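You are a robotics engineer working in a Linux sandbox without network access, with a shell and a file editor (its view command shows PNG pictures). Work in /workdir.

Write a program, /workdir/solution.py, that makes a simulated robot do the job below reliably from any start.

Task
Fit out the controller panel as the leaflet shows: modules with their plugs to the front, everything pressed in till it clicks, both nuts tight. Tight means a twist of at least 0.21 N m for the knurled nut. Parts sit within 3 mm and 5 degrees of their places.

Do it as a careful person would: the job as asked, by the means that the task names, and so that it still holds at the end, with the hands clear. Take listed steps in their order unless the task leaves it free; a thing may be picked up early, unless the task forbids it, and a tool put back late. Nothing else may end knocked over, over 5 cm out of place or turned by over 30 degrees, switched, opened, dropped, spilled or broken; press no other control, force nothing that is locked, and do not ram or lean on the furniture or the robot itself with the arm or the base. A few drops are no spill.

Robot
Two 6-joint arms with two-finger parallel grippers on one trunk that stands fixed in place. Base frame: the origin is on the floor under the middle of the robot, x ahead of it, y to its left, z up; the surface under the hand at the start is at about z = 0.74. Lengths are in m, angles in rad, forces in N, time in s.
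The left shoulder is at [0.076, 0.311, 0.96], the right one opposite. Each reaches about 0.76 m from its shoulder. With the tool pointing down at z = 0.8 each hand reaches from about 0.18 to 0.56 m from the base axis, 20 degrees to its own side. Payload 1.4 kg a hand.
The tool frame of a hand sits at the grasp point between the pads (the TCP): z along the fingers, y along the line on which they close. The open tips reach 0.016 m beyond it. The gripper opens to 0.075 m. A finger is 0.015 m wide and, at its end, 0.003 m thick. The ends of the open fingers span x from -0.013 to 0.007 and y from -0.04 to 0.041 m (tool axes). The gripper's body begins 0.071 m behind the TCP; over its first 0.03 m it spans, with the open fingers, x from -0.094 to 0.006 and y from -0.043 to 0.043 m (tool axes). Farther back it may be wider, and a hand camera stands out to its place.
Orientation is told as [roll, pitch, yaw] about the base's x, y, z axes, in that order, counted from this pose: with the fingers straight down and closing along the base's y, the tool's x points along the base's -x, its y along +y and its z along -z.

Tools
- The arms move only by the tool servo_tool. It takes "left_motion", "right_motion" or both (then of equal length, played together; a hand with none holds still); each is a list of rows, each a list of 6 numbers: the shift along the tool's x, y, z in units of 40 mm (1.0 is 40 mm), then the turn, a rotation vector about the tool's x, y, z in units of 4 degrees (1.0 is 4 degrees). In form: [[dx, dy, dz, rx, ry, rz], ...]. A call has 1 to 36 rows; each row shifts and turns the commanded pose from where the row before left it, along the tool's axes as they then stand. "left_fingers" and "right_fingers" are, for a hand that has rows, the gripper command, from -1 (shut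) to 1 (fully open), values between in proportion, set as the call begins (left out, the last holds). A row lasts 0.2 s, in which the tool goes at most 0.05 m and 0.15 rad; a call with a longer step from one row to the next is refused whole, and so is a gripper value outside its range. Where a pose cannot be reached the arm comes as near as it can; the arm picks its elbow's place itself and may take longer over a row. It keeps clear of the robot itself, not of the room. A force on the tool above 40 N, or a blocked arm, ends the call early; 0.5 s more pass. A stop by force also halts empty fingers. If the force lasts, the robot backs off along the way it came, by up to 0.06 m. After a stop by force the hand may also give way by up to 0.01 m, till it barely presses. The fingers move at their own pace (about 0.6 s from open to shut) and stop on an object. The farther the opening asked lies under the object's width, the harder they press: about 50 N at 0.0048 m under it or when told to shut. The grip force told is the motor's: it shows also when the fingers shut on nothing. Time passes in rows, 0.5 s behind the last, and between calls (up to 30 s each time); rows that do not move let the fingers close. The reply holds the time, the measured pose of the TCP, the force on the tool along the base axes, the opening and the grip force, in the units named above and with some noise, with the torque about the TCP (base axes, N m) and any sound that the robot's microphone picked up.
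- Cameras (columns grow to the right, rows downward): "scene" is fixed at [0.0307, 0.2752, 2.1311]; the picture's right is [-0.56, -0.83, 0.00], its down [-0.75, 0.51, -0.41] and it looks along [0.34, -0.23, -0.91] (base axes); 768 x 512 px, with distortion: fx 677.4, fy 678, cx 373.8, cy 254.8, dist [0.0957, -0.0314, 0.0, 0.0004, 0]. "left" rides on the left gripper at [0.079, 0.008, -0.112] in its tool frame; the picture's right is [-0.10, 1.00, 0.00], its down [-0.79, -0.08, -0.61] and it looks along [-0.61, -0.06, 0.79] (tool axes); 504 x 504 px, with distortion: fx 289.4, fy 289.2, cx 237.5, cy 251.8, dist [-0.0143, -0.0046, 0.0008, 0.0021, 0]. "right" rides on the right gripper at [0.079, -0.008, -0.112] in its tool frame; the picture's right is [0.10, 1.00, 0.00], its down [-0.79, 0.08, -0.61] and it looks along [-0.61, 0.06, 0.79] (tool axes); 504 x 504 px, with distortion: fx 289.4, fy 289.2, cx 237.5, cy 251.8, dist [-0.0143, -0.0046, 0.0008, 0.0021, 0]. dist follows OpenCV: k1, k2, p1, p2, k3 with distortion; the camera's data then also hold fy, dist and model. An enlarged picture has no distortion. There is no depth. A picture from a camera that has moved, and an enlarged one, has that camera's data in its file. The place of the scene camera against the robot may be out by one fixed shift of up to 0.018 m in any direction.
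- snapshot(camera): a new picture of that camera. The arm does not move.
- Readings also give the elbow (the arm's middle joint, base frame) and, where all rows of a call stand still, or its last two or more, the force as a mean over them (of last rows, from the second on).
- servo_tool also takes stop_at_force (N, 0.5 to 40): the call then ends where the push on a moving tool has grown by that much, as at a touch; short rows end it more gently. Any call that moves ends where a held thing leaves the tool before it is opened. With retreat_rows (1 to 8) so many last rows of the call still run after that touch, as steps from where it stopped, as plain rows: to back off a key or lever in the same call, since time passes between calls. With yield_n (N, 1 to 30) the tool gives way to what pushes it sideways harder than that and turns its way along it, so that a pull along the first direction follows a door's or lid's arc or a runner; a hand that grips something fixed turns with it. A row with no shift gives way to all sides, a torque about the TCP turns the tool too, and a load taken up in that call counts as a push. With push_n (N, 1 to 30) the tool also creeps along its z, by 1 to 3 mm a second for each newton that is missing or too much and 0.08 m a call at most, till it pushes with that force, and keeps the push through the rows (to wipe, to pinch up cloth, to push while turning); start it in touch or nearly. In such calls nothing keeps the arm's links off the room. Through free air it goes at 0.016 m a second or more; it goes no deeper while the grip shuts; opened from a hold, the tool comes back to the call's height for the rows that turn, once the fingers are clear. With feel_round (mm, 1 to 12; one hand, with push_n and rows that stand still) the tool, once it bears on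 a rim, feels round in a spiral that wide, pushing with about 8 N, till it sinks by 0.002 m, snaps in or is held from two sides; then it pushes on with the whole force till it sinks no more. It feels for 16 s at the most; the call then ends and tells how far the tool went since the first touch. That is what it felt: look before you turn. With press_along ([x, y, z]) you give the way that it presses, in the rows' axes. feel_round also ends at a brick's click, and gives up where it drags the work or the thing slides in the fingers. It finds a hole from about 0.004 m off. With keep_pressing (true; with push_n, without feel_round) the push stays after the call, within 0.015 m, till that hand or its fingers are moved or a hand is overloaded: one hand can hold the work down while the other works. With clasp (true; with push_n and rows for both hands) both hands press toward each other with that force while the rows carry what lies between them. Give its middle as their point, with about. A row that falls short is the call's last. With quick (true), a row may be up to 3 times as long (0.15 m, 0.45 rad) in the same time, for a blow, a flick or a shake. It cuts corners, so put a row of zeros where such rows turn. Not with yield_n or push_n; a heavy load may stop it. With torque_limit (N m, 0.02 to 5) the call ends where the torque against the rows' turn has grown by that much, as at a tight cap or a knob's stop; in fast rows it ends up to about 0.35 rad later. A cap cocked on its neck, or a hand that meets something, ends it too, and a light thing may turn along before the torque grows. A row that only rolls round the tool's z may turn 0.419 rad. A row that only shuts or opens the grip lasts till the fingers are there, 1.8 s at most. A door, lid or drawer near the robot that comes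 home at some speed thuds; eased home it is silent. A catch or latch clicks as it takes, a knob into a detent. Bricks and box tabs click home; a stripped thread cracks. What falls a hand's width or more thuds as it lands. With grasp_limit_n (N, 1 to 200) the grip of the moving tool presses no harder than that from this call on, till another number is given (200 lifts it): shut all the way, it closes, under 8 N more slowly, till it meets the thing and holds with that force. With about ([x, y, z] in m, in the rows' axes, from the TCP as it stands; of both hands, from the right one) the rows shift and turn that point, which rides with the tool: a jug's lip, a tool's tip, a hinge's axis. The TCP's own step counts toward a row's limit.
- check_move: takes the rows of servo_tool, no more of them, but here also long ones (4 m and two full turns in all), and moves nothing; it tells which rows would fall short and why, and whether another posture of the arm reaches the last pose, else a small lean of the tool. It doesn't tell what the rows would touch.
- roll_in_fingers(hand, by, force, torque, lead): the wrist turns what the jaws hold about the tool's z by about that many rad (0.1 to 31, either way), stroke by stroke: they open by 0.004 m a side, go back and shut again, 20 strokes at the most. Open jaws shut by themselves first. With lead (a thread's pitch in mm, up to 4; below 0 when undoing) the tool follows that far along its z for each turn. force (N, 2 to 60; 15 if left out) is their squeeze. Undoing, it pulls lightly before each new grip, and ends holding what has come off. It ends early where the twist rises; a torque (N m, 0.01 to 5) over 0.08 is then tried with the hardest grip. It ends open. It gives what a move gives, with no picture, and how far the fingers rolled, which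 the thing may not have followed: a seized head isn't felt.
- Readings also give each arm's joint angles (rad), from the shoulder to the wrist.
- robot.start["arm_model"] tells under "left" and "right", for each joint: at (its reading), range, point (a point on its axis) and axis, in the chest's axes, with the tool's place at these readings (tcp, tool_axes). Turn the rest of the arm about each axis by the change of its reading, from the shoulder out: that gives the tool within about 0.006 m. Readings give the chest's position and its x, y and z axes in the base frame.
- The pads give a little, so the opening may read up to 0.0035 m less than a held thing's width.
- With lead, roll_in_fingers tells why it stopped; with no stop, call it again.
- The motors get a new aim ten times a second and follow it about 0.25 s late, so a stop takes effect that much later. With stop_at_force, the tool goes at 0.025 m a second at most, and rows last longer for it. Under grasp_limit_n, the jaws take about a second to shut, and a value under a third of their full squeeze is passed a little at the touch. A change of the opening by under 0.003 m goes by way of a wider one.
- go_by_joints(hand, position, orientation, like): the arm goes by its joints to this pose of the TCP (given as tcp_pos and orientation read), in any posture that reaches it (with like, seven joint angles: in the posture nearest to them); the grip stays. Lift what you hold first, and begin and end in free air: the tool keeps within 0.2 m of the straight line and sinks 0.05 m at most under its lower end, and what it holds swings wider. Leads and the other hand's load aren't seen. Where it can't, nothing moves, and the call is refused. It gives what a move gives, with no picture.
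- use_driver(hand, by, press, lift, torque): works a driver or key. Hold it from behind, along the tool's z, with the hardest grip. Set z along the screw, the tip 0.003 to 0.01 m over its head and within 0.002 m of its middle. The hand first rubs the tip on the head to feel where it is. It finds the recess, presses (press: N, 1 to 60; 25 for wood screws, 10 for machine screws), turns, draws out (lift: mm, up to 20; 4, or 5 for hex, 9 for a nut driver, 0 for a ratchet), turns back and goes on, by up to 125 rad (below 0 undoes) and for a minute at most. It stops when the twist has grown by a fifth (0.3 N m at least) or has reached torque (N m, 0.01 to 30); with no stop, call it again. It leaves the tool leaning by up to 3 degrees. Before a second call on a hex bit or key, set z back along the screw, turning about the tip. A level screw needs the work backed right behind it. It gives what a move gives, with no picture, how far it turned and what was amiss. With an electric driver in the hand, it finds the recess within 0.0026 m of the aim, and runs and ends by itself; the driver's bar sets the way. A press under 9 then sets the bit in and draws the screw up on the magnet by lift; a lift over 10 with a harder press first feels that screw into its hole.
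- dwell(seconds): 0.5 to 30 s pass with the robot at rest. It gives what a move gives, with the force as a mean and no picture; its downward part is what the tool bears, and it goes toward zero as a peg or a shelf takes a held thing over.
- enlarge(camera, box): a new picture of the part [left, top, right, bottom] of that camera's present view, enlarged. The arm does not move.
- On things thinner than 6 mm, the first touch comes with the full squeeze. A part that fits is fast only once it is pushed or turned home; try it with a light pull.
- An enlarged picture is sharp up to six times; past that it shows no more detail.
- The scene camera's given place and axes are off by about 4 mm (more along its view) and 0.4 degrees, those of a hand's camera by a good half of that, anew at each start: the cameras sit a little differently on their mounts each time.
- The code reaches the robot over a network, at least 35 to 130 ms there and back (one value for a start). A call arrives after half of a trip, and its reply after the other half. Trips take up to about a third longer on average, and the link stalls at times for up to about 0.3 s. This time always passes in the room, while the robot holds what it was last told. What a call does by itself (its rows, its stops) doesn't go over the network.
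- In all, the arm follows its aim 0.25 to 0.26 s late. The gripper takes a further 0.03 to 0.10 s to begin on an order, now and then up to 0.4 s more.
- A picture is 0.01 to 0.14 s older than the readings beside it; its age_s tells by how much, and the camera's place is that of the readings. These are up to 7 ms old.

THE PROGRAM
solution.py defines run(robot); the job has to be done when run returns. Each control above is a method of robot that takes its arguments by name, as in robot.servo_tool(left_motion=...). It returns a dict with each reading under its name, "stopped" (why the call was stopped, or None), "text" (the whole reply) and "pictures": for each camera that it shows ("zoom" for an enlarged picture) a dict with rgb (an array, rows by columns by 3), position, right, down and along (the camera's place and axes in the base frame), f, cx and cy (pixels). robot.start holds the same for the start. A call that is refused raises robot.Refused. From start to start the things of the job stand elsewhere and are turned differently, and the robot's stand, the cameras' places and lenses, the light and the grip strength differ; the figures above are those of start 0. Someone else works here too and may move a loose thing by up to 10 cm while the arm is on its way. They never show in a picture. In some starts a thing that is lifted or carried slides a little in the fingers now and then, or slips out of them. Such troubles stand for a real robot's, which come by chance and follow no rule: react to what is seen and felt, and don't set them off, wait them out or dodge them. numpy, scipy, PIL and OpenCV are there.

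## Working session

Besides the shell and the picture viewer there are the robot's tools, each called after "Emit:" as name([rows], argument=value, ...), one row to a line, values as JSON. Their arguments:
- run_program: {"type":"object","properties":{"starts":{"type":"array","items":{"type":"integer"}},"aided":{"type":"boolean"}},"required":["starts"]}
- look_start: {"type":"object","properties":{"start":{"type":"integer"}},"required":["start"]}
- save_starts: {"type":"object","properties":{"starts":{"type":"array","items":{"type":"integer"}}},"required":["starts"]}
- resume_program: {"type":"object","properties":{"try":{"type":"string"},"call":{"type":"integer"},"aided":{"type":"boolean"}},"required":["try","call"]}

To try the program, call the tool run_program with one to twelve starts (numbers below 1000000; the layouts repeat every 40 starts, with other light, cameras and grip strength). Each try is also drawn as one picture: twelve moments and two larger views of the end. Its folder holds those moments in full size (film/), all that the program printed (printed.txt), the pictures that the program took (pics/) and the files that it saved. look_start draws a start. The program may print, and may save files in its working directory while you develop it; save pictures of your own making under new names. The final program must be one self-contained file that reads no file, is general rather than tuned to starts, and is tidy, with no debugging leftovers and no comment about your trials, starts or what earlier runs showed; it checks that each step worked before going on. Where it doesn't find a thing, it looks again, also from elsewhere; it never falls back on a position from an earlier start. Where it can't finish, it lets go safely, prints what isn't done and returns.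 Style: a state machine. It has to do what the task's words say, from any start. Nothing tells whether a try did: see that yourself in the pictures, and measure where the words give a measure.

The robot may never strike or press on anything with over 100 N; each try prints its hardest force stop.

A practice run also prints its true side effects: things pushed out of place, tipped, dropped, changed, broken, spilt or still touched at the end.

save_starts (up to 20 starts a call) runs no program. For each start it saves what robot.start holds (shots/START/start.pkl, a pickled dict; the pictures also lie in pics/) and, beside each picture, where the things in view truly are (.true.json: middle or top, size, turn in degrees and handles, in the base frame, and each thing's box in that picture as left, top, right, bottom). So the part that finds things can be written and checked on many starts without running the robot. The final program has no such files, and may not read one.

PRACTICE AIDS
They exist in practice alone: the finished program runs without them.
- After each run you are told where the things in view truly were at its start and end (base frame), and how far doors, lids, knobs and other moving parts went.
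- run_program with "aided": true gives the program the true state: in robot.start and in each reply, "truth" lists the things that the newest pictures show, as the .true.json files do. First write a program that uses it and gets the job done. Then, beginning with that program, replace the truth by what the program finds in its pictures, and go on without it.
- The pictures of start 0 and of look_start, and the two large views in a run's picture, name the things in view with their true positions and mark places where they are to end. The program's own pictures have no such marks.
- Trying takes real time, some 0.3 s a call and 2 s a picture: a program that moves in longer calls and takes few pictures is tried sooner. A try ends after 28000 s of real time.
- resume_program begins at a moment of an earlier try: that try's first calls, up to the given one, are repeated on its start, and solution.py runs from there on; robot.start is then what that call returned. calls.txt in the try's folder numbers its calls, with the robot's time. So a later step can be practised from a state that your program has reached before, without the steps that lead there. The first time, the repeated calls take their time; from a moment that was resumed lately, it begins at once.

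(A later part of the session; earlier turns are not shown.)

```bash
cd /workdir; cat src/g_plan.py src/f_find.py
```

```text
# ---------------------------------------------------------------- planning a move

class Terrain:
    """The heights of the things on the table, each grown by a few margins."""

    MARGINS = (0, 2, 5, 12)

    def __init__(self, things):
        heights = np.zeros((np.ptp(WORK_AREA, axis=0) / MM).astype(int), np.uint8)
        solids = [apply(thing.pose, solid[2]) for thing in things if thing.pose is not None
                  for solid in thing.shape.solids]
        for points in sorted(solids, key=lambda points: points[:, 2].max()):
            hull = cv2.convexHull(np.round((points[:, :2] - WORK_AREA[0])[:, ::-1] / MM * 8).astype(np.int32))
            cv2.fillConvexPoly(heights, hull, round((points[:, 2].max() - TABLE_Z) / MM), cv2.LINE_8, 3)
        heights = cv2.erode(heights, np.ones((2, 2)))
        discs = [cv2.getStructuringElement(cv2.MORPH_ELLIPSE, (2 * m + 1, 2 * m + 1)) for m in self.MARGINS]
        self.heights = [cv2.dilate(heights, disc) for disc in discs]

    def crowding(self, poses, points):
        """For each pose, into how many of the margins the points reach."""
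        counts = [np.zeros(0, int)]
        last = np.array(self.heights[0].shape) - 1
        for first in range(0, len(poses), 300):
            some = poses[first:first + 300, :3]
            places = np.float32((some[..., :3] @ points.T + some[..., 3:] - np.r_[WORK_AREA[0], TABLE_Z][:, None]) / MM)
            pose, point = np.nonzero(places[:, 2] < self.heights[0].max() + 6)
            x, y, z = places[pose, :, point].T
            cells = (x + 1).astype(int).clip(0, last[0]), (y + 1).astype(int).clip(0, last[1])
            counts.append(sum(np.bincount(pose[z < heights[cells] + np.where(heights[cells] > 0, margin / 3, 0) - 0.3],
                                          minlength=len(some)) > 0
                              for margin, heights in zip(self.MARGINS, self.heights)))
        return np.concatenate(counts)


class Grips:
    """Ways to grip a part: the tool's poses in the part's frame before and after the fingers shut."""

    def __init__(self, rows):
        self.rows = rows
        self.entry, self.held = (np.reshape([row[i] for row in rows], (-1, 4, 4)) for i in (0, 1))
        self.span, self.width, self.cost = (np.array([row[i] for row in rows], float) for i in (2, 3, 4))

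    def only(self, indices):
        return Grips([self.rows[i] for i in indices])


@functools.lru_cache(maxsize=None)
def grips_of(kind, up, fine=True):
    """The grips on a part that lies with this axis upward; the coarse ones are enough for looking ahead."""
    body = kind.make(PAINT["grey"]).solids[0][2]
    level = np.roll(up, 1)
    rows = []
    for heading in np.arange(0, 360, 90 if kind is not NUT else 15 if fine else 360) * DEG:
        forward = turned_about(np.array(up), heading, level)
        box = frame(body.mean(0), np.c_[forward, np.cross(up, forward), up])
        length, width, height = np.ptp(apply(inv(box), body), axis=0) / MM
        depths = [depth for depth in kind.depths if depth < height + 6] or [height - 1]
        if width > 60:
            continue
        for lean in range(-60, 71, 5 if fine else 15):
            tool = leaning(0, lean * DEG)
            x, _, z = apply(tool, PAD).T
            for depth in depths if fine else depths[::2]:
                lift = height / 2 - depth - z.min()
                touching = np.abs(z + lift) < height / 2
                for ahead in np.array([0, -0.15, -0.3, 0.15] if fine and kind is not NUT else [0]) * length:
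                    forth = ahead - x[touching].mean()
                    area = (touching & (np.abs(x + forth) < length / 2)).sum() * 1.5 ** 2
                    cost = ((max(depths) - depth) / 6 + abs(ahead) / 10 + abs(lean - 20) / 40 + max(0, 140 - area) / 60)
                    for skew in kind.skews if fine else [0]:
                        span = min(width / np.cos(skew * DEG) + 1.7 * depth * abs(np.tan(skew * DEG)), 62)
                        entry, held = (box @ shift(ahead) @ yawed(angle) @ shift(forth - ahead, 0, lift) @ tool
                                       for angle in (skew * DEG, 0))
                        rows.append((entry, held, round(span), round(width), cost + abs(skew) / 12, (heading, lean)))
    return Grips(rows)


class Move:
    """One hand takes a part with a grip and brings it to a target, which is its seat or a stand on the table."""

    def __init__(self, hand, grip, target, cost):
        self.hand, self.target, self.cost = hand, target, cost
        self.entry, self.held, self.span, self.width = grip[:4]


def strain(hand, poses, openings, terrain):
    """How awkward each tool pose is; endless where it is out of reach or the gripper would hit something."""
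    openings = np.broadcast_to(openings, poses.shape[:-2])
    slack = np.minimum(hand.slack(poses), hand.slack(raised(poses, 40 * MM)) + 0.03)
    cost = np.where(slack > 0.05, 8 * np.maximum(0.25 - slack, 0), np.inf)
    for opening in np.unique(openings[np.isfinite(cost)]):
        shape = gripper_shape(round(opening))
        these = np.isfinite(cost) & (openings == opening)
        cost[these] += np.where((poses[these][:, 2, :3] @ shape.corners.T).min(1) + poses[these][:, 2, 3]
                                < TABLE_Z, np.inf, 0)
        these &= np.isfinite(cost)
        cost[these] += np.array([0, 0.2, 0.8, 2, np.inf])[terrain.crowding(poses[these], shape.skin)]
    return cost


def seats_of(part):
    """The poses in which the hand may leave a part at its place, with what each costs."""
    if part.kind is NUT:
        return np.array([part.goal @ shift(z=NUT.catch) @ yawed(yaw * DEG) for yaw in range(0, 360, 15)]), np.zeros(24)
    seats = [(np.eye(4), 0)]
    if part.kind is MODULE:
        seats += [(shift(z=6) @ frame(R=turn([roll * DEG, 0, 0])), 1.5) for roll in (-4.5, 4.5)]
    else:
        seats += [(shift(z=8), 0.3)] if part.kind is BAR else [(shift(z=2.5), 1.5)]
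        seats += [(seat @ yawed(np.pi), cost) for seat, cost in seats]
    return np.array([part.goal @ seat for seat, _ in seats]), np.array([cost for _, cost in seats])


def seating_cost(hand, part, held, widths, terrain):
    """For each seat and each grip, how awkward it is to leave the part there. A nut's top has to be in view."""
    seats, costs = seats_of(part)
    poses = seats[:, None] @ held
    unseen = (part.kind is NUT) & (poses[..., 2, 2] > -np.cos(42 * DEG))
    return seats, np.where(unseen, np.inf, strain(hand, poses, widths + 2, terrain) + costs[:, None])


def stands_for(part, terrain, any_way):
    """Poses on the free table near the robot in which a part can be put down."""
    turns = [(0, 0, 0)] if part.kind is not FUSE else []
    if any_way and part.kind.foot:
        turns += [(90, 0, 0), (-90, 0, 0), (0, 90, 0), (0, -90, 0)]
    stands = [frame((x, y, TABLE_Z - (part.shape.corners @ R.T)[:, 2].min()), turn(UP * yaw * DEG) @ R)
              for R in (turn(np.array(rotvec) * DEG) for rotvec in turns)
              for x in (0.36, 0.43) for y in np.linspace(-0.24, 0.24, 5)
              for yaw in range(0, 360, 30)]
    stands = np.reshape(stands, (-1, 4, 4))
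    footprint = part.shape.skin[::4]
    return stands[terrain.crowding(stands + np.outer(np.r_[UP, 0], (0, 0, 0, 0.2 * MM)), footprint) == 0]


class Planner:
    """Finds the next move that brings a part nearer to its seat, among the other things as they lie."""

    def __init__(self, hands, part, things):
        self.hands, self.part = hands, part
        self.terrain = Terrain([thing for thing in things if thing is not part])
        self.known_stands = {}

    def takes(self, hand, grips):
        return grips.cost + strain(hand, self.part.footing @ grips.entry, grips.span + 8, self.terrain)

    def to_seat(self):
        """The best move straight to the seat, if there is one."""
        moves = []
        for hand in self.hands:
            grips = grips_of(self.part.kind, upward_axis(self.part.pose))
            seats, _ = seats_of(self.part)
            grips = grips.only(np.flatnonzero((hand.slack(seats[:, None] @ grips.held) > 0.05).any(0)))
            taking = self.takes(hand, grips)
            grips, taking = grips.only(np.flatnonzero(np.isfinite(taking))), taking[np.isfinite(taking)]
            seats, seating = seating_cost(hand, self.part, grips.held, grips.width, self.terrain)
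            moves.append(self.cheapest(hand, grips, seats, taking + seating))
        return min(filter(None, moves), key=lambda move: move.cost, default=None)

    @staticmethod
    def cheapest(hand, grips, targets, costs):
        if not np.isfinite(costs).any():
            return None
        target, grip = np.unravel_index(costs.argmin(), costs.shape)
        return Move(hand, grips.rows[grip], targets[target], costs.min())

    def stands(self, any_way):
        """The stands, and for each what the way on from there to the seat costs."""
        if any_way in self.known_stands:
            return self.known_stands[any_way]
        stands = stands_for(self.part, self.terrain, any_way)
        grips = Grips([row for up in {upward_axis(stand) for stand in stands}
                       for row in grips_of(self.part.kind, up, False).rows])
        onward = np.full(len(stands), np.inf)
        links = [(grips.cost + strain(hand, stands[:, None] @ grips.held, grips.span + 8, self.terrain),
                  seating_cost(hand, self.part, grips.held, grips.width, self.terrain)[1].min(0))
                 for hand in self.hands]
        for _ in range(3):
            for handling, seating in links:
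                rest = np.minimum(seating, 5 + (handling + onward[:, None]).min(0, initial=np.inf))
                onward = np.minimum(onward, (handling + rest).min(1, initial=np.inf))
        self.known_stands[any_way] = stands, onward
        return stands, onward

    def to_stand(self, any_way):
        """The best move to a stand from which the part can go on, if there is one."""
        stands, onward = self.stands(any_way)
        stands, onward = stands[np.isfinite(onward)], onward[np.isfinite(onward)]
        moves = []
        for hand in self.hands:
            grips = grips_of(self.part.kind, upward_axis(self.part.pose))
            taking = self.takes(hand, grips)
            best = {grips.rows[i][5]: i for i in np.argsort(-taking) if np.isfinite(taking[i])}
            grips, taking = grips.only(best.values()), taking[list(best.values())]
            leaving = strain(hand, stands[:, None] @ grips.held, grips.span + 8, self.terrain)
            moves.append(self.cheapest(hand, grips, stands, 4 + taking + leaving + 0.7 * onward[:, None]))
        return min(filter(None, moves), key=lambda move: move.cost, default=None)

    def next_move(self):
        return self.to_seat() or self.to_stand(False) or self.to_stand(True)

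    @staticmethod
    def present_grip(hand):
        held, width = inv(hand.hold), round(hand.opening + 1)
        return Grips([(held, held, width, width, 0.0)])

    def load_to_seat(self, hand):
        """The best move to the seat for the part as it lies in the fingers, if there is one."""
        grips = self.present_grip(hand)
        seats, costs = seating_cost(hand, self.part, grips.held, grips.width, self.terrain)
        return self.cheapest(hand, grips, seats, costs)

    def load_to_stand(self, hand):
        """The best move to a stand for the part as it lies in the fingers, if there is one."""
        grips = self.present_grip(hand)
        for any_way, limit in ((False, np.inf), (True, np.inf), (True, 50)):
            stands, onward = self.stands(any_way)
            leaving = strain(hand, stands[:, None] @ grips.held, grips.width + 8, self.terrain)
            move = self.cheapest(hand, grips, stands, leaving + np.minimum(onward, limit)[:, None])
            if move is not None:
                return move
        return None


# ---------------------------------------------------------------- searching the table

WORK_AREA = np.array([[0.17, -0.62], [0.92, 0.62]])
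MAT_HUE = 165.0
HUES = {"red": (1, 15), "orange": (26, 10), "yellow": (49, 14), "green": (128, 20), "teal": (186, 11),
        "blue": (221, 20), "mat": (MAT_HUE, 12)}
TINTS = ["dark", "pale", *HUES]


def tints(rgb, mat_hue=MAT_HUE, mat_level=110.0):
    """How much each pixel looks like each tint, judged against the mat's hue and brightness."""
    hue, vivid, value = np.moveaxis(cv2.cvtColor(np.asarray(rgb, np.float32), cv2.COLOR_RGB2HSV), -1, 0)
    hue = hue - (mat_hue - MAT_HUE) * ramp(np.abs(hue - mat_hue), 60, 30)
    level = value / mat_level
    vivid = ramp(vivid, 0.3, 0.45) * ramp(level, 0.15, 0.3)
    maps = [(1 - vivid) * ramp(level, 0.95, 0.65), (1 - vivid) * ramp(level, 0.5, 0.75)]
    maps += [vivid / (1 + (wrapped(hue - middle, 360) / width) ** 6) for middle, width in HUES.values()]
    return np.array(maps, np.float32)


@functools.lru_cache(maxsize=None)
def tint_of(colour):
    return int(tints([[colour]]).argmax())


class Overview(Picture):
    """Pictures taken from one spot, redrawn as one view straight down on the work area."""

    def __init__(self, pictures, pixel=0.8 * MM):
        eye = pictures[0].eye
        columns, rows = ((WORK_AREA[1] - WORK_AREA[0]) / pixel).astype(int)[::-1]
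        cy, cx = (WORK_AREA[1] - eye[:2]) / pixel
        super().__init__({"rgb": np.zeros((rows, columns, 3)), "position": eye, "right": (0, -1, 0), "down": (-1, 0, 0),
                          "along": (0, 0, -1), "f": (eye[2] - TABLE_Z) / pixel, "cx": cx, "cy": cy})
        self.cell = 2 * pixel
        grid = np.mgrid[:rows, :columns].transpose(1, 2, 0)
        points = np.dstack([WORK_AREA[1] - grid * pixel, np.full((rows, columns), TABLE_Z)]).astype(np.float32)
        shown = np.zeros((rows, columns), bool)
        for picture in pictures:
            pixels = picture.project(points)
            inside = picture.inside(pixels, 1)
            colours = picture.sample(pixels[inside])
            both = shown[inside]
            self.rgb[inside] = colours * (self.rgb[inside][both].mean() / colours[both].mean() if both.any() else 1)
            shown |= inside
        small = cv2.resize(self.rgb, (columns // 2, rows // 2), interpolation=cv2.INTER_AREA)
        hue, vivid, value = np.moveaxis(cv2.cvtColor(small, cv2.COLOR_RGB2HSV), -1, 0)
        mat = (vivid > 0.4) & (np.abs(hue - MAT_HUE) < 22) & (value > 20)
        if not mat.any():
            mat = value > 0
        near = cv2.GaussianBlur(np.dstack([value * mat, mat]).astype(np.float32), (0, 0), 30)
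        level = (near[..., 0] + 0.02 * np.median(value[mat])) / (near[..., 1] + 0.02)
        self.tints = tints(small, np.median(hue[mat]), level) * shown[:rows // 2 * 2:2, :columns // 2 * 2:2]

    def lightness(self, shape, pose):
        """How bright the top of a shape's first solid is."""
        corners = apply(pose, shape.solids[0][2])
        top = corners[np.argsort(-corners[:, 2])[:4]]
        points = (top.mean(0) + np.linspace(0.3, 0.85, 4)[:, None, None] * (top - top.mean(0))).reshape(-1, 3)
        return np.median(self.sample(self.project(points)).mean(1))

    def cells(self, points):
        """Where the points lie in the maps of the tints."""
        return self.project(points) / 2 - 0.25

    def point_at(self, cell, height):
        ray = self.rays(2 * np.asarray(cell, float) + 0.5)[0]
        return self.eye + ray * (TABLE_Z + height - self.eye[2]) / ray[2]

    def draw(self, bodies, corner=(0, 0), size=None):
        """The tint that the shapes would show in each cell, or -1."""
        drawing = np.full(self.tints.shape[1:] if size is None else size[::-1], -1, np.int8)
        solids = [(apply(pose, solid[2]), paint) for shape, pose in bodies
                  for solid, paint in zip(shape.solids, shape.paints) if paint is not None]
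        for points, paint in sorted(solids, key=lambda solid: solid[0][:, 2].max()):
            hull = cv2.convexHull(np.round((self.cells(points).clip(-2000, 2000) - corner) * 8).astype(np.int32))
            cv2.fillConvexPoly(drawing, hull, tint_of(paint), cv2.LINE_8, 3)
        return drawing


def resting_poses(thing):
    """The ways in which a thing can lie on the table, as poses around the spot under its first solid."""
    attitudes = [((0, 0, 0), thing.kind.period if thing.loose else 2 * np.pi)]
    if thing.loose and thing.kind is BAR:
        attitudes += [((30 * DEG, 0, 0), 2 * np.pi)]
    elif thing.loose and thing.kind.foot:
        attitudes += [((np.pi / 2, 0, 0), 2 * np.pi), ((0, np.pi / 2, 0), 2 * np.pi)]
    step = min(20 * DEG, 14 * MM / np.linalg.norm(thing.shape.corners[:, :2], axis=1).max())
    poses = []
    for rotvec, period in attitudes:
        middle = turn(rotvec) @ thing.shape.solids[0][2].mean(0)
        lying = frame(-np.r_[middle[:2], (thing.shape.corners @ turn(rotvec).T)[:, 2].min()], turn(rotvec))
        poses += [yawed(yaw) @ lying for yaw in np.linspace(0, period, max(1, round(period / step)), endpoint=False)]
    return poses


def likely_poses(view, thing, known):
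    """Blob by blob, the poses at which the thing would best explain the colours that no known thing explains."""
    shape = thing.shape
    explained = view.draw([(other.shape, other.pose) for other in known])
    free = {tint: view.tints[tint] * (1 - cv2.dilate((explained == tint).astype(np.uint8), np.ones((3, 3))))
            for tint in dict.fromkeys(tint_of(paint) for paint in shape.paints if paint is not None)}
    if thing.loose and TINTS.index("pale") in free:
        pale = free[TINTS.index("pale")]
        sheets = cv2.morphologyEx(np.uint8(ndimage.binary_fill_holes(pale > 0.4)), cv2.MORPH_OPEN, np.ones((40, 40)))
        pale *= 1 - cv2.dilate(sheets, np.ones((7, 7)))
    width = np.median(np.ptp(shape.solids[0][2], axis=0)) / view.cell
    main = next(iter(free.values()))
    blobs = cv2.GaussianBlur(main, (0, 0), 0.3 * width) - cv2.GaussianBlur(main, (0, 0), 0.8 * width)
    peaks = np.argwhere((blobs == ndimage.maximum_filter(blobs, int(width))) & (blobs > 0.06))
    border = int(4 * np.ptp(shape.corners, axis=0).max() / view.cell) + 20
    free = {tint: np.pad(values, border) for tint, values in free.items()}
    for peak in sorted(peaks, key=lambda peak: -blobs[tuple(peak)])[:16]:
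        found = []
        for resting in resting_poses(thing):
            height = apply(resting, shape.solids[0][2])[:, 2].mean()
            spot = view.point_at(peak[::-1], height)
            pose = frame((*spot[:2], TABLE_Z)) @ resting
            cells = view.cells(apply(pose, shape.corners))
            corner, size = cells.min(0).astype(int) - 4, np.ptp(cells, axis=0).astype(int) + 10
            leeway = size.max() // 2 - 4
            if size.max() + leeway > border:
                continue
            (left, top), (right, bottom) = corner - leeway + border, corner + size + leeway + border
            stamp = view.draw([(shape, pose)], corner, size)
            ring = cv2.dilate((stamp >= 0).astype(np.uint8), np.ones((7, 7))) > (stamp >= 0)
            score = sum(cv2.matchTemplate(values[top:bottom, left:right],
                                          np.float32((stamp == tint) / (stamp >= 0).sum() - 0.8 * ring / ring.sum()),
                                          cv2.TM_CCORR) for tint, values in free.items())
            _, fill, _, slide = cv2.minMaxLoc(score)
            found.append((fill, frame(view.point_at(peak[::-1] + slide - leeway, height) - spot) @ pose))
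        yield [entry for entry in sorted(found, key=lambda entry: -entry[0])[:4] if entry[0] > 0.25]


def support(thing, pose, known):
    """How far a resting pose has to be lifted onto what lies under it, the doubt about it then, and its odds."""
    if not thing.loose:
        return 0.0, doubt_of((8, 8, 0.3), (0.2, 0.2, 6)), 1.0
    if thing.kind is BAR:
        return 5 * MM * (tilt_of(pose) < 0.1), doubt_of((10, 8, 5), (10, 3, 6), pose[:3, :3]), 1.0
    middle = apply(pose, thing.shape.corners.mean(0))
    for other in known:
        top = other.shape.top_under(apply(inv(other.pose), middle))
        if not other.loose and top > 0:
            if other.name == f"{thing.kind.name} rack" and tilt_of(pose) < 0.1:
                return top - thing.kind.foot * MM, doubt_of((8, 8, 0.5), (0.7, 0.7, 8)), 1.0
            return top, doubt_of((8, 8, 5), (12, 12, 12)), 0.87
    return 0.0, doubt_of((8, 8, 0.5), (0.7, 0.7, 12)), 1.0


def search(view, thing, known):
    """Looks for a thing all over a view; gives the best fit, with its score lowered where colours don't fit."""
    others = [(other.shape, other.pose, -0.5 * MM) for other in known]
    best = Fit(None)
    for poses in likely_poses(view, thing, known):
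        for fill, pose in poses:
            height, doubt, odds = support(thing, pose, known)
            ray = view.eye - pose[:3, 3]
            pose = frame(ray * height / ray[2]) @ pose
            fit = fit_pose([view], thing.shape, pose, doubt, others, (7, 4, 3))
            fit.score *= odds * min(1.0, 0.4 + fill) * (0.8 + 0.2 * fill)
            best = fit if fit.score > best.score else best
        if best.score > 0.85:
            break
    return best
```

```bash
cd /workdir; cat src/c_parts.py
```

```text
# ---------------------------------------------------------------- the things of the job (mm)

PAINT = {
    "grey": (115, 122, 128), "white": (215, 218, 218), "yellow": (200, 175, 40), "blue": (45, 90, 185),
    "red": (175, 50, 48), "orange": (220, 125, 45), "teal": (40, 150, 158), "green": (60, 155, 72),
    "black": (46, 47, 50), "socket": (75, 72, 72), "plate": (185, 180, 165), "steel": (155, 158, 155),
    "brass": (182, 143, 47), "mirror": (0, 0, 0),
}

# The panel's frame lies in the middle of its plate, on the table, with x pointing away from the robot.
BAYS = [(43.5, 62.0 - 31.0 * i, 16.0) for i in range(5)]
RELAY_SOCKETS = [(-46.6, 96.0 - 30.0 * i, 19.4) for i in range(4)]
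FUSE_HOLDERS = [(-46.6, -72.0 - 26.0 * i, 21.4) for i in range(3)]
STUDS = [(-46.6, 128.0), (-46.6, -26.0)]
STUD_SHOULDER = 54.1
STUD_TOP = 78.0
BAR_HOLE = 77.0
MODULE_SOCKET = -12.6


def panel_shape():
    shape = Shape().box((7.4, 79.2), around(0, 83.8), (3, BAYS[0][2]), PAINT["black"])
    shape.box(around(1, 84), around(0, 154), (0, 3), PAINT["plate"], creases=False)
    for x, y, z in BAYS:
        shape.opening(rectangle(around(x, 23.1), around(y, 11.25)), z, PAINT["black"])
    for x, y, z in RELAY_SOCKETS:
        shape.box(around(x, 22.9), around(y, 12.9), (3, z), PAINT["socket"])
        for side in (-1, 1):
            shape.opening(rectangle(around(x, 9.05), around(y + side * 6.5, 1.12)), z, PAINT["socket"])
    for x, y, z in FUSE_HOLDERS:
        shape.box(around(x, 19.8), around(y, 7.9), (3, z), PAINT["black"])
        for side in (-1, 1):
            shape.opening(rectangle(around(x + side * 7.95, 4.2), around(y, 0.92)), z, PAINT["black"])
    for side in (-1, 1):
        shape.box((21.1, 65.1), sorted((side * 101.0, side * 125.4)), (3, 29.5), PAINT["steel"])
        shape.box((21.1, 65.1), sorted((side * 125.4, side * 137.6)), (3, 29.5), PAINT["blue"])
    for x, y in STUDS:
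        shape.prism(polygon(x, y, 7, 6), 3, STUD_SHOULDER, PAINT["steel"])
        shape.prism(polygon(x, y, 4, 16), STUD_SHOULDER, STUD_TOP, PAINT["steel"], smooth=True, creases=False)
    return shape


def module_shape(paint):
    shape = Shape().box(around(0, 28), around(0, 14), (10, 64), paint, radius=1.0)
    shape.box(around(0, 22), around(0, 11), (0, 10), PAINT["black"])
    return shape.opening(rectangle(around(MODULE_SOCKET, 9.6), around(0, 6.25)), 64, paint)


def plug_shape(paint):
    shape = Shape().box(around(0, 12), around(0, 9), (6, 21.8), paint, radius=1.0)
    return shape.box(around(0, 8), around(0, 6), (0, 6), PAINT["black"])


def relay_shape(paint):
    shape = Shape().box(around(0, 14), around(0, 11), (8.6, 40), paint, radius=1.3)
    shape.box(around(0, 14), around(0, 11), (6, 8.6), PAINT["black"])
    for side in (-1, 1):
        shape.box(around(0, 8), around(side * 6.5, 0.8), (0, 6), None)
    return shape


def fuse_shape(paint):
    shape = Shape().box(around(0, 14.5), around(0, 4.5), (11, 32), paint, radius=1.1)
    for side in (-1, 1):
        shape.box(around(side * 7.9, 3.9), around(0, 0.8), (0, 11), None)
    return shape


def bar_shape(paint):
    shape = Shape().box(around(0, 91), around(0, 11), (0, 8), paint, radius=0.5)
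    for side in (-1, 1):
        shape.opening(polygon(side * BAR_HOLE, 0, 4.6, 12), 8, paint)
    return shape


def nut_shape(paint):
    shape = Shape().prism(polygon(0, 0, 12.85, 24), 7, 15.1, paint, smooth=True)
    shape.prism(polygon(0, 0, 13.85, 24), 5.05, 14.2, paint, smooth=True, creases=False, flanks=PAINT["mirror"])
    shape.prism(polygon(0, 0, 8, 12), 0, 7, paint, smooth=True, creases=False)
    return shape.opening(polygon(0, 0, 4.4, 12), 15.1, paint)


def rack_shape(length, height):
    shape = Shape().box(around(0, 20), around(0, length / 2), (0, height), PAINT["black"])
    for side in (-1, 1):
        shape.box(around(0, 7), sorted((side * length / 2, side * (length / 2 + 11))), (0, 3), PAINT["black"])
    return shape


def rest_shape():
    shape = Shape().box(around(0, 6), around(0, 41), (0, 3), PAINT["black"])
    for side in (-1, 1):
        shape.box(around(0, 20), around(side * 45, 4), (0, 10), PAINT["black"])
    return shape


@dataclasses.dataclass(frozen=True)
class Kind:
    """A sort of part. Its frame lies under its middle."""

    name: str
    make: object
    height: float
    foot: float  # how far it reaches into its socket
    touch: float  # how far above its seat it first meets the panel
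    catch: float  # how far above its seat it stays till it is pressed or screwed home
    period: float  # the turn after which it looks the same
    depths: tuple  # how far under its top the fingertips may go
    skews: tuple = (0,)  # by how many degrees the fingers may come down askew and turn it as they shut


MODULE = Kind("module", module_shape, 64, 10, 10, 4, 2 * np.pi, (20, 17, 14), (0, -20, 20))
PLUG = Kind("plug", plug_shape, 22, 6, 6, 4, np.pi, (13.5, 11))
RELAY = Kind("relay", relay_shape, 40, 5.6, 6, 4, np.pi, (20, 17, 14, 11))
FUSE = Kind("fuse", fuse_shape, 32, 11, 11, 4, np.pi, (17, 14, 7.5))
BAR = Kind("bar", bar_shape, 8, 0, STUD_TOP - STUD_SHOULDER, 0, np.pi, (13, 10, 6.5), (0, -15, 15, -30, 30, -45, 45))
NUT = Kind("nut", nut_shape, 15.1, 0, STUD_TOP - STUD_SHOULDER - BAR.height, 7, 0, (13,))


class Thing:
    """Something on the table, with its pose and the doubt about that pose as far as they are known."""

    def __init__(self, name, shape, loose=False):
        self.name, self.shape, self.loose = name, shape, loose
        self.pose = self.doubt = None

    def lies(self, pose, doubt=None):
        self.pose, self.doubt = pose, doubt
        return self


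class Part(Thing):
    """A part to be fitted, with its seat in the panel's frame."""

    def __init__(self, kind, colour, panel, x, y, rim, yaw=0.0):
        super().__init__(f"{colour} {kind.name}", kind.make(PAINT[colour]), True)
        self.kind, self.colour, self.panel = kind, colour, panel
        self.seat = shift(x, y, rim - kind.foot) @ yawed(yaw)

    @property
    def goal(self):
        return self.panel.pose @ self.seat

    @property
    def footing(self):
        """Its pose as it would be if it lay level."""
        up = self.pose[:3, :3] @ upward_axis(self.pose)
        middle = apply(self.pose, self.shape.solids[0][2].mean(0))
        level = nudged(self.pose, np.r_[0, 0, 0, turn_between(up, UP)], middle)
        low = [apply(pose, self.shape.corners)[:, 2].min() for pose in (self.pose, level)]
        return raised(level, max(low[0], TABLE_Z) - low[1])

    @property
    def started(self):
        """Whether it stands in its socket or on its stud, be it home or not."""
        off = self.off_seat(self.pose)
        return (np.abs(off[:2]).max() < 4 * MM and off[2] < 0.93 * self.kind.touch * MM
                and np.linalg.norm(off[3:]) < 12 * DEG)

    def nearest_seat(self, pose):
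        """The seat, turned as near to a pose as the part's symmetry lets it be."""
        yaw = yaw_of(inv(self.goal) @ pose)
        return self.goal @ yawed(yaw - (wrapped(yaw, self.kind.period) if self.kind.period else 0))

    def off_seat(self, pose):
        return gap(self.nearest_seat(pose), pose)


def parts_list(panel):
    """The parts in the leaflet's order."""
    colours = ("grey", "white", "yellow", "blue", "red")
    modules = [Part(MODULE, colour, panel, *bay) for colour, bay in zip(colours, BAYS)]
    plugs = [Part(PLUG, colour, panel, x + MODULE_SOCKET, y, z - MODULE.foot + MODULE.height)
             for colour, (x, y, z) in zip(colours, BAYS)]
    relays = [Part(RELAY, colour, panel, *socket)
              for colour, socket in zip(("orange", "teal", "teal", "orange"), RELAY_SOCKETS)]
    fuses = [Part(FUSE, colour, panel, *holder) for colour, holder in zip(("yellow", "green", "red"), FUSE_HOLDERS)]
    bar = Part(BAR, "steel", panel, *np.mean(STUDS, 0), STUD_SHOULDER, np.pi / 2)
    nuts = [Part(NUT, "brass", panel, *stud, STUD_SHOULDER + BAR.height) for stud in STUDS]
    return modules + plugs + relays + fuses + [bar] + nuts


# ---------------------------------------------------------------- the gripper (mm, in the tool's frame)

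FINGER_TIP = np.array([7.0, 0.0, 16.0])
PAD = np.array([(x, 0, z) for x in np.arange(-23, 7.1, 1.5) for z in np.arange(-14, 16.1, 1.5)
                if x > max(-15 + 0.91 * (z - 3.7), -15 + 0.6 * (z - 3.7))])


@functools.lru_cache(maxsize=None)
def gripper_shape(opening, camera=True):
    """The gripper, with or without its camera, at an opening in whole millimetres."""
    shape = Shape()
    knee = [(7.2, 0, -11.3), (7.2, 7.5, -11.3), (-24, 0, -11.3), (-24, 7.5, -11.3)]
    tip = [(7, 0, 16), (7, 2.9, 16), (-3.8, 0, 16), (-3.8, 2.9, 16), (-15, 0, 3.7), (-15, 5, 3.7)]
    root = [(7.2, 0, -66), (7.2, 26, -66), (7.2, 26, -55), (-42, 0, -40), (-75, 0, -66), (-75, 26, -66)]
    for side, piece in itertools.product((-1, 1), (tip + knee, knee + root)):
        shape.hull([(x, side * (y + opening / 2), z) for x, y, z in piece])
    shape.box((-94, 8), around(0, 45), (-101, -64), None)
    shape.box((-80, -8), around(0, 36), (-190, -101), None)
    if not camera:
        return shape
    shape.box((-8, 70), around(0, 12), (-135, -105), None)
    cube = np.array(list(itertools.product((-14, 14), (-22, 22), (-26, 2))))
    return shape.hull(cube @ turn([0, -37.6 * DEG, 0]).T + (79, 0, -112))


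def finger_edges(opening):
    """Those edges of the two fingers that the hand's camera sees."""
    shape = Shape()
    outline = np.array([(-41.6, 0, -40), (-14.9, 0, 3.7), (-3.75, 0, 15.8), (7, 0, 16), (7, 2.84, 16),
                        (7.2, 7.5, -11.3), (7.2, 25.7, -55)]) * MM
    for side in (-1, 1):
        line = (outline + (0, opening / 2, 0)) * (1, side, 1)
        for i, ends in enumerate(zip(line, line[1:])):
            face = (0, -side, 0) if i < 3 else (1, 0, 0)
            shape.edge(*ends[::-side], face, face, PAINT["black"], 0, True)
    return shape
```

```bash
cd /workdir; cat src/b_vis.py
```

```text
# ---------------------------------------------------------------- shapes

class Shape:
    """A rigid thing made of convex solids and of outlines on their faces (given in mm)."""

    def __init__(self):
        self.solids = []
        self.paints = []
        self.edges = []

    def prism(self, outline, z0, z1, colour, radius=0.0, smooth=False, creases=True, flanks=None):
        """An upright prism over a counter-clockwise outline; without a colour it only hides and blocks."""
        flanks = flanks or colour
        outline = np.asarray(outline, float)
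        low = np.c_[outline, np.full(len(outline), z0)] * MM
        high = np.c_[outline, np.full(len(outline), z1)] * MM
        along = np.roll(low, -1, 0) - low
        sides = unit(np.c_[along[:, 1], -along[:, 0], along[:, 2]])
        normals = np.vstack([sides, UP, -UP])
        offsets = np.r_[(sides * low).sum(1), z1 * MM, -z0 * MM]
        self.solids.append((normals, offsets, np.vstack([low, high])))
        self.paints.append(colour)
        if colour is not None:
            for i in range(len(outline)):
                j = (i + 1) % len(outline)
                self.edge(high[i], high[j], sides[i], UP, colour, radius, creases)
                self.edge(low[i], low[j], sides[i], -UP, flanks, radius, creases)
                self.edge(low[j], high[j], sides[i], sides[j], flanks,
                          0 if smooth else radius, creases and not smooth)
        return self

    def box(self, x, y, z, colour, **look):
        return self.prism(rectangle(x, y), z[0], z[1], colour, **look)

    def hull(self, points):
        points = np.asarray(points, float) * MM
        planes = np.unique(ConvexHull(points).equations.round(7), axis=0)
        self.solids.append((planes[:, :3], -planes[:, 3], points))
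        self.paints.append(None)
        return self

    def opening(self, outline, z, colour):
        """The rim of a hole in an upward face of the given colour."""
        rim = np.c_[outline, np.full(len(outline), z)] * MM
        for a, b in zip(rim, np.roll(rim, -1, 0)):
            self.edge(b, a, UP, UP, colour, 0, True)
        return self

    def joined(self, other, pose):
        """This shape with another fixed to it."""
        both, R = Shape(), pose[:3, :3]
        both.solids = self.solids + [(normals @ R.T, offsets + normals @ R.T @ pose[:3, 3], apply(pose, corners))
                                     for normals, offsets, corners in other.solids]
        both.paints = self.paints + other.paints
        both.edges = self.edges + [np.r_[apply(pose, row[:3]), apply(pose, row[3:6]), R @ row[6:9], R @ row[9:12],
                                         row[12:]] for row in other.edges]
        return both

    def edge(self, a, b, face, other_face, colour, radius, crease):
        self.edges.append(np.r_[a, b, face, other_face, colour, radius * MM, crease])

    def table(self):
        return np.array(self.edges, float)

    def corners(self):
        return np.vstack([solid[2] for solid in self.solids])

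    def skin(self):
        """Points all over the solids, closer together on the small ones."""
        skin = []
        for _, _, corners in self.solids:
            spacing = np.clip(np.linalg.norm(np.ptp(corners, axis=0)) / 14, 3 * MM, 9 * MM)
            shares = np.array([(i, j, 16 - i - j) for i in range(17) for j in range(17 - i)]) / 16
            points = (shares @ corners[ConvexHull(corners).simplices]).reshape(-1, 3)
            cells = (points / (spacing * np.array([1, 0.5, 1]))).round()
            skin += [corners, points[np.unique(cells, axis=0, return_index=True)[1]]]
        return np.vstack(skin)

    def hides(self, eye, points, slack=0.0):
        """Which of the points lie behind or inside a solid, seen from the eye (own axes)."""
        rays = points - eye
        hidden = np.zeros(len(points), bool)
        for normals, offsets, _ in self.solids:
            room = offsets + slack - normals @ eye
            rate = rays @ normals.T
            reach = room / np.where(np.abs(rate) < 1e-12, 1e-12, rate)
            enter = np.where(rate < 0, reach, 0).max(1)
            leave = np.where(rate >= 0, reach, 1).min(1)
            hidden |= (enter < leave) & (enter < 1)
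        return hidden

    def top_under(self, point):
        """The height of the highest upright solid under or over a point (own axes), or 0."""
        return max([0.0] + [corners[:, 2].max() for normals, offsets, corners in self.solids
                            if (normals[:-2] @ point < offsets[:-2]).all()])


def rectangle(x, y):
    return np.array([[x[0], y[0]], [x[1], y[0]], [x[1], y[1]], [x[0], y[1]]], float)


def polygon(x, y, radius, sides=20, phase=0.0):
    angle = phase + np.arange(sides) * 2 * np.pi / sides
    return np.c_[x + radius * np.cos(angle), y + radius * np.sin(angle)]


def around(middle, half):
    return middle - half, middle + half


# ---------------------------------------------------------------- pictures

class Picture:
    """A camera picture with its lens and its pose; a coarser grain widens the search for edges in it."""

    def __init__(self, shot, pose=None, grain=1.0):
        self.rgb = np.asarray(shot["rgb"], np.float32)
        self.grain = grain
        axes = np.array([shot["right"], shot["down"], shot["along"]], float).T
        self.pose = frame(shot["position"], Rotation.from_matrix(axes).as_matrix()) if pose is None else pose
        self.focal = np.array([shot["f"], shot.get("fy", shot["f"])], float)
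        self.centre = np.array([shot["cx"], shot["cy"]], float)
        self.dist = np.array(shot.get("dist", np.zeros(5)), float)
        self.size = np.array(self.rgb.shape[1::-1])

    @property
    def eye(self):
        return self.pose[:3, 3]

    def project(self, points):
        """Pixels of the points; those behind the camera land far outside."""
        local = (np.asarray(points) - self.eye) @ self.pose[:3, :3]
        xy = local[..., :2] / np.maximum(local[..., 2:], 1e-3)
        x, y = xy[..., 0], xy[..., 1]
        r2 = np.minimum(x * x + y * y, 1.8)
        k1, k2, p1, p2, k3 = self.dist
        gain = 1 + r2 * (k1 + r2 * (k2 + r2 * k3))
        x0, y0 = np.clip(x, -1.3, 1.3), np.clip(y, -1.3, 1.3)
        bent = np.stack([x * gain + 2 * p1 * x0 * y0 + p2 * (r2 + 2 * x0 * x0),
                         y * gain + 2 * p2 * x0 * y0 + p1 * (r2 + 2 * y0 * y0)], -1)
        return np.where(local[..., 2:] > 0.01, bent * self.focal + self.centre, -1e4)

    def rays(self, pixels):
        matrix = np.array([[self.focal[0], 0, self.centre[0]], [0, self.focal[1], self.centre[1]], [0, 0, 1]])
        xy = cv2.undistortPoints(np.asarray(pixels, float).reshape(-1, 1, 2), matrix, self.dist)[:, 0]
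        return unit(np.c_[xy, np.ones(len(xy))] @ self.pose[:3, :3].T)

    def inside(self, pixels, margin=3):
        return ((pixels > margin) & (pixels < self.size - 1 - margin)).all(-1)

    def sample(self, pixels, image=None):
        flat = np.asarray(pixels, np.float32).reshape(-1, 2)
        count = len(flat)
        flat = np.vstack([flat, np.zeros((-count % 1024 or (count == 0) * 1024, 2), np.float32)])
        image = self.rgb if image is None else image
        out = cv2.remap(image, flat.reshape(-1, 1024, 2), None, cv2.INTER_LINEAR, borderMode=cv2.BORDER_REPLICATE)
        return out.reshape((-1,) + image.shape[2:])[:count].reshape(np.shape(pixels)[:-1] + image.shape[2:])


def likeness(seen, colour):
    """How well (0 to 1) a seen colour fits a paint under unknown shading.
    A mirror may show any colour, and brass may glare white."""
    colour = np.asarray(colour, np.float32)
    shade = np.clip((seen * colour).sum(-1) / ((colour * colour).sum(-1) + 1), 0.3, 1.45)
    miss = np.linalg.norm(seen - shade[..., None] * colour, axis=-1)
    fit = np.where(colour.any(-1), 1 / (1 + (miss / (14 + 0.17 * np.linalg.norm(seen, axis=-1))) ** 4), 0.7)
    return np.maximum(fit, ramp(seen[..., :2].min(-1), 180, 225) * (colour == PAINT["brass"]).all(-1))


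class Outline:
    """Points along those edges of a shape that a picture should show."""

    def __init__(self, picture, shape, pose, others=(), spacing=7.0, limit=700):
        self.picture = picture
        table = shape.table
        eye = apply(inv(pose), picture.eye)
        sight = unit(eye - (table[:, :3] + table[:, 3:6]) / 2)
        facing = np.c_[(table[:, 6:9] * sight).sum(1), (table[:, 9:12] * sight).sum(1)]
        rim = (facing.max(1) > 0) & (facing.min(1) <= 0)
        crease = (facing.min(1) > 0.08) & (table[:, 16] > 0)
        ends = picture.project(apply(pose, table[:, :6].reshape(-1, 2, 3)))
        length = np.minimum(np.linalg.norm(ends[:, 1] - ends[:, 0], axis=1), 1500)
        counts = np.where(rim | crease, np.maximum(np.round(length / spacing - 0.3), length > 2.5), 0).astype(int)
        edge = np.repeat(np.arange(len(table)), counts)
        share = (np.arange(len(edge)) - np.repeat(np.cumsum(counts) - counts, counts) + 0.7) / (counts[edge] + 0.4)
        points = self.points_on(table, edge, share, rim[edge], eye)
        keep = np.flatnonzero(picture.inside(picture.project(apply(pose, points)), 4))
        keep = keep[np.linspace(0, len(keep) - 1, min(len(keep), 2 * limit)).astype(int)]
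        near = points[keep] + unit(eye - points[keep]) * (0.4 * MM + 3 * table[edge[keep], 15:16])
        shown = ~shape.hides(eye, near, -0.05 * MM)
        for other, other_pose, slack in others:
            back = inv(other_pose)
            shown &= ~other.hides(apply(back, picture.eye), apply(back @ pose, near), slack)
        keep = keep[shown]
        keep = keep[np.linspace(0, len(keep) - 1, min(len(keep), limit)).astype(int)]
        self.edge, self.share, self.rim, self.points = edge[keep], share[keep], rim[edge[keep]], points[keep]
        row = table[self.edge]
        self.colour = row[:, 12:15]
        self.trust = np.where((self.rim | (row[:, 15] == 0)) & self.colour.any(1), 1.0, 0.4)
        self.span = np.minimum(length[self.edge] / np.maximum(counts[self.edge], 1), spacing)
        along = unit(row[:, 3:6] - row[:, :3])
        self.pixels = picture.project(apply(pose, self.points))
        self.along = unit(picture.project(apply(pose, self.points + along * 1e-4)) - self.pixels)
        self.normal = self.along[:, ::-1] * [1, -1]
        outward = np.where(self.rim[:, None], row[:, 6:9] + row[:, 9:12], np.cross(along, row[:, 6:9]))
        side = ((picture.project(apply(pose, self.points + outward * 1e-4)) - self.pixels) * self.normal).sum(1)
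        self.normal *= np.where(side < 0, -1, 1)[:, None]

    @staticmethod
    def points_on(table, edge, share, rim, eye):
        row = table[edge]
        points = row[:, :3] + (row[:, 3:6] - row[:, :3]) * share[:, None]
        corner = row[:, 6:9] + row[:, 9:12]
        grazed = unit(np.cross(row[:, 3:6] - row[:, :3], points - eye))
        grazed *= np.sign((grazed * corner).sum(1))[:, None]
        return points + row[:, 15:16] * (np.where(rim[:, None], grazed, unit(corner)) - corner)

    def __len__(self):
        return len(self.points)

    def measure(self, reach, blur):
        """Finds up to three colour steps across the outline at each point."""
        steps = np.arange(-reach - 5, reach + 6)
        slide = np.linspace(-0.4, 0.4, 5)[None, :, None] * self.span[:, None, None] * self.along[:, None, :]
        grid = (self.pixels[:, None, :] + slide)[:, None] + steps[None, :, None, None] * self.normal[:, None, None, :]
        profile = self.picture.sample(grid).mean(2)
        slope = np.linalg.norm(ndimage.gaussian_filter1d(profile, blur, axis=1, order=1), axis=2)
        level = ndimage.gaussian_filter1d(np.linalg.norm(profile, axis=2), 2.5, axis=1)
        contrast = slope / (level + 90)
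        strength = contrast ** 2 / (contrast ** 2 + 0.012 ** 2) * (0.55 + np.minimum(contrast / 0.2, 0.45))
        strength *= np.roll(likeness(profile, self.colour[:, None, :]), 3, axis=1)
        peak = (slope >= np.roll(slope, 1, 1)) & (slope > np.roll(slope, -1, 1)) & (np.abs(steps) <= reach)
        strength *= peak & self.picture.inside(grid[:, :, 2], 1)
        best = np.argsort(-strength, axis=1)[:, :3].clip(1, len(steps) - 2)
        before, at, after = (np.take_along_axis(slope, best + k, 1) for k in (-1, 0, 1))
        fine = np.clip(0.5 * (before - after) / np.minimum(before - 2 * at + after, -1e-6), -0.5, 0.5)
        self.offsets = steps[best] + fine
        self.strength = np.take_along_axis(strength, best, 1)

    def match(self, pose, width):
        """Each point's miss (px) to its likeliest colour step, and that step's weight."""
        moved = ((self.picture.project(apply(pose, self.points)) - self.pixels) * self.normal).sum(1)
        miss = self.offsets - moved[:, None]
        weight = self.strength / (1 + (miss / width) ** 2) ** 2
        best = weight.argmax(1)[:, None]
        return np.take_along_axis(miss, best, 1)[:, 0], np.take_along_axis(weight, best, 1)[:, 0]

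    def slopes(self, pose, pivot):
        """How each point moves across the outline (px) as the pose is nudged."""
        points = apply(pose, self.points)
        here = self.picture.project(points)
        by_shift = np.stack([((self.picture.project(points + d) - here) * self.normal).sum(1)
                             for d in np.eye(3) * 1e-5], 1) / 1e-5
        return np.c_[by_shift, np.cross(points - pivot, by_shift)]


class Fit:
    """A pose found in pictures: with the share of its outline that was met, and its uncertainty."""

    def __init__(self, pose, score=0.0, count=0, doubt=None):
        self.pose, self.score, self.count, self.doubt = pose, score, count, doubt


def doubt_of(shifts, turns, axes=None):
    """The covariance of a pose that is good to so many mm and degrees along the given axes."""
    sigma = np.r_[np.broadcast_to(shifts, 3) * MM, np.broadcast_to(turns, 3) * DEG]
    both = np.kron(np.eye(2), np.eye(3) if axes is None else axes)
    return both @ np.diag(sigma ** 2) @ both.T


def fit_pose(pictures, shape, start, doubt, others=(), reaches=(10, 5, 3), guess=None, pivot=None):
    """Draws a shape's edges onto the colour steps of the pictures, held near a guess with this doubt."""
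    prior = np.linalg.inv(doubt)
    guess = start if guess is None else guess
    anchor = np.zeros(3) if pivot is None else apply(inv(guess), pivot)
    pose = start
    for reach in reaches:
        outlines = [o for o in (Outline(p, shape, pose, others) for p in pictures) if len(o)]
        if sum(map(len, outlines)) < 12:
            return Fit(pose)
        for outline in outlines:
            outline.measure(round(reach * outline.picture.grain), 1.0 if reach < 8 else 1.3)
        for width in np.geomspace(0.8 * reach, max(1.0, 0.2 * reach), 6):
            centre = apply(pose, anchor)
            away = np.r_[apply(guess, anchor) - centre, gap(pose, guess)[3:]]
            normal, pull = prior.copy(), prior @ away
            for outline in outlines:
                miss, weight = outline.match(pose, width * outline.picture.grain)
                slopes = outline.slopes(pose, centre)
                weighted = slopes.T * (weight * outline.trust / (1.0 + 0.5 * width ** 2) / outline.picture.grain)
                normal += weighted @ slopes
                pull += weighted @ miss
            pose = nudged(pose, np.linalg.solve(normal, pull), centre)
    met = np.concatenate([np.minimum(o.match(pose, 1.8 * o.picture.grain)[1] / 0.45, 1) * o.trust for o in outlines])
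    score = met.sum() / sum(o.trust.sum() for o in outlines)
    return Fit(pose, score, len(met), np.linalg.inv(normal))


def sweep(picture, shape, guesses, doubt, pivot, others=(), keep=3):
    """Slides the guesses across the picture as far as the doubt allows; gives the poses that match best."""
    tried = []
    for guess in guesses:
        outline = Outline(picture, shape, guess, others, limit=200)
        if len(outline) < 12:
            continue
        root = np.linalg.cholesky(doubt)
        points = apply(guess, outline.points)
        moves = np.array([picture.project(apply(nudged(np.eye(4), 0.1 * step, pivot), points)) - outline.pixels
                          for step in root.T]) / 0.1
        drift = moves.mean(1)
        _, sizes, ways = np.linalg.svd((moves - drift[:, None]).reshape(6, -1).T, full_matrices=False)
        radius = np.clip(3 * np.linalg.norm(drift, 2), 5, 70)
        count = min(3, int(sizes[0] / np.sqrt(len(points)) / max(1.5, radius / 15)))
        for share in np.linspace(-2, 2, 2 * count + 1) if count else [0]:
            step = root @ (share * (ways[0] - np.linalg.pinv(drift.T) @ drift.T @ ways[0]))
            tried.append((nudged(guess, step, pivot), root @ np.linalg.pinv(drift.T), radius))
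    if not tried:
        return []
    radius = max(entry[2] for entry in tried)
    scale = max(1.0, radius / 22)
    smooth = cv2.GaussianBlur(picture.rgb, (0, 0), 1.1 * scale)
    level = np.linalg.norm(smooth, axis=2)[..., None] + 90
    dx, dy = (cv2.Sobel(smooth, cv2.CV_32F, *d, scale=scale / 8) / level for d in ((1, 0), (0, 1)))
    tensor = np.dstack([(dx * dx).sum(2), (dx * dy).sum(2), (dy * dy).sum(2)])
    ticks = np.arange(-radius, radius + 0.1, 1.5 * scale)
    slides = np.stack(np.meshgrid(ticks, ticks), -1)
    paints, found = {}, []
    for pose, follow, _ in tried:
        outline = Outline(picture, shape, pose, others, limit=200)
        if len(outline) < 12:
            continue
        spots = outline.pixels + slides[:, :, None, :]
        nx, ny = outline.normal.T
        t = picture.sample(spots, tensor)
        across = t[..., 0] * nx * nx + 2 * t[..., 1] * nx * ny + t[..., 2] * ny * ny
        vote = np.maximum(3 * across - 2 * (t[..., 0] + t[..., 2]), 0)
        vote = np.sqrt(vote / (vote + 0.035 ** 2)) * picture.inside(spots, 0)
        for colour in np.unique(outline.colour, axis=0):
            if tuple(colour) not in paints:
                paints[tuple(colour)] = likeness(smooth, colour).astype(np.float32)
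            own = (outline.colour == colour).all(1)
            inner = spots[:, :, own] - outline.normal[own] * (1.5 + 1.5 * scale)
            vote[:, :, own] *= picture.sample(inner, paints[tuple(colour)])
        score = (vote * outline.trust).sum(2) / (outline.trust.sum() + 8)
        for row, column in np.argwhere((score == ndimage.maximum_filter(score, 7)) & (score > 0.6 * score.max())):
            found.append((score[row, column], nudged(pose, follow @ slides[row, column], pivot)))
    return [pose for _, pose in sorted(found, key=lambda entry: -entry[0])[:keep]]


def find_pose(pictures, shape, guess, doubt, pivot, others=(), good=0.8):
    """Fits a shape at the guess and, unless that is plainly right, wherever else the doubt lets it be."""
    best = fit_pose(pictures, shape, guess, doubt, others, pivot=pivot)
    if best.score < good:
        for start in sweep(pictures[0], shape, [guess], doubt, pivot, others):
            fit = fit_pose(pictures, shape, start, doubt, others, (12, 7, 4, 3), guess, pivot)
            best = fit if fit.score > best.score else best
    return best
```

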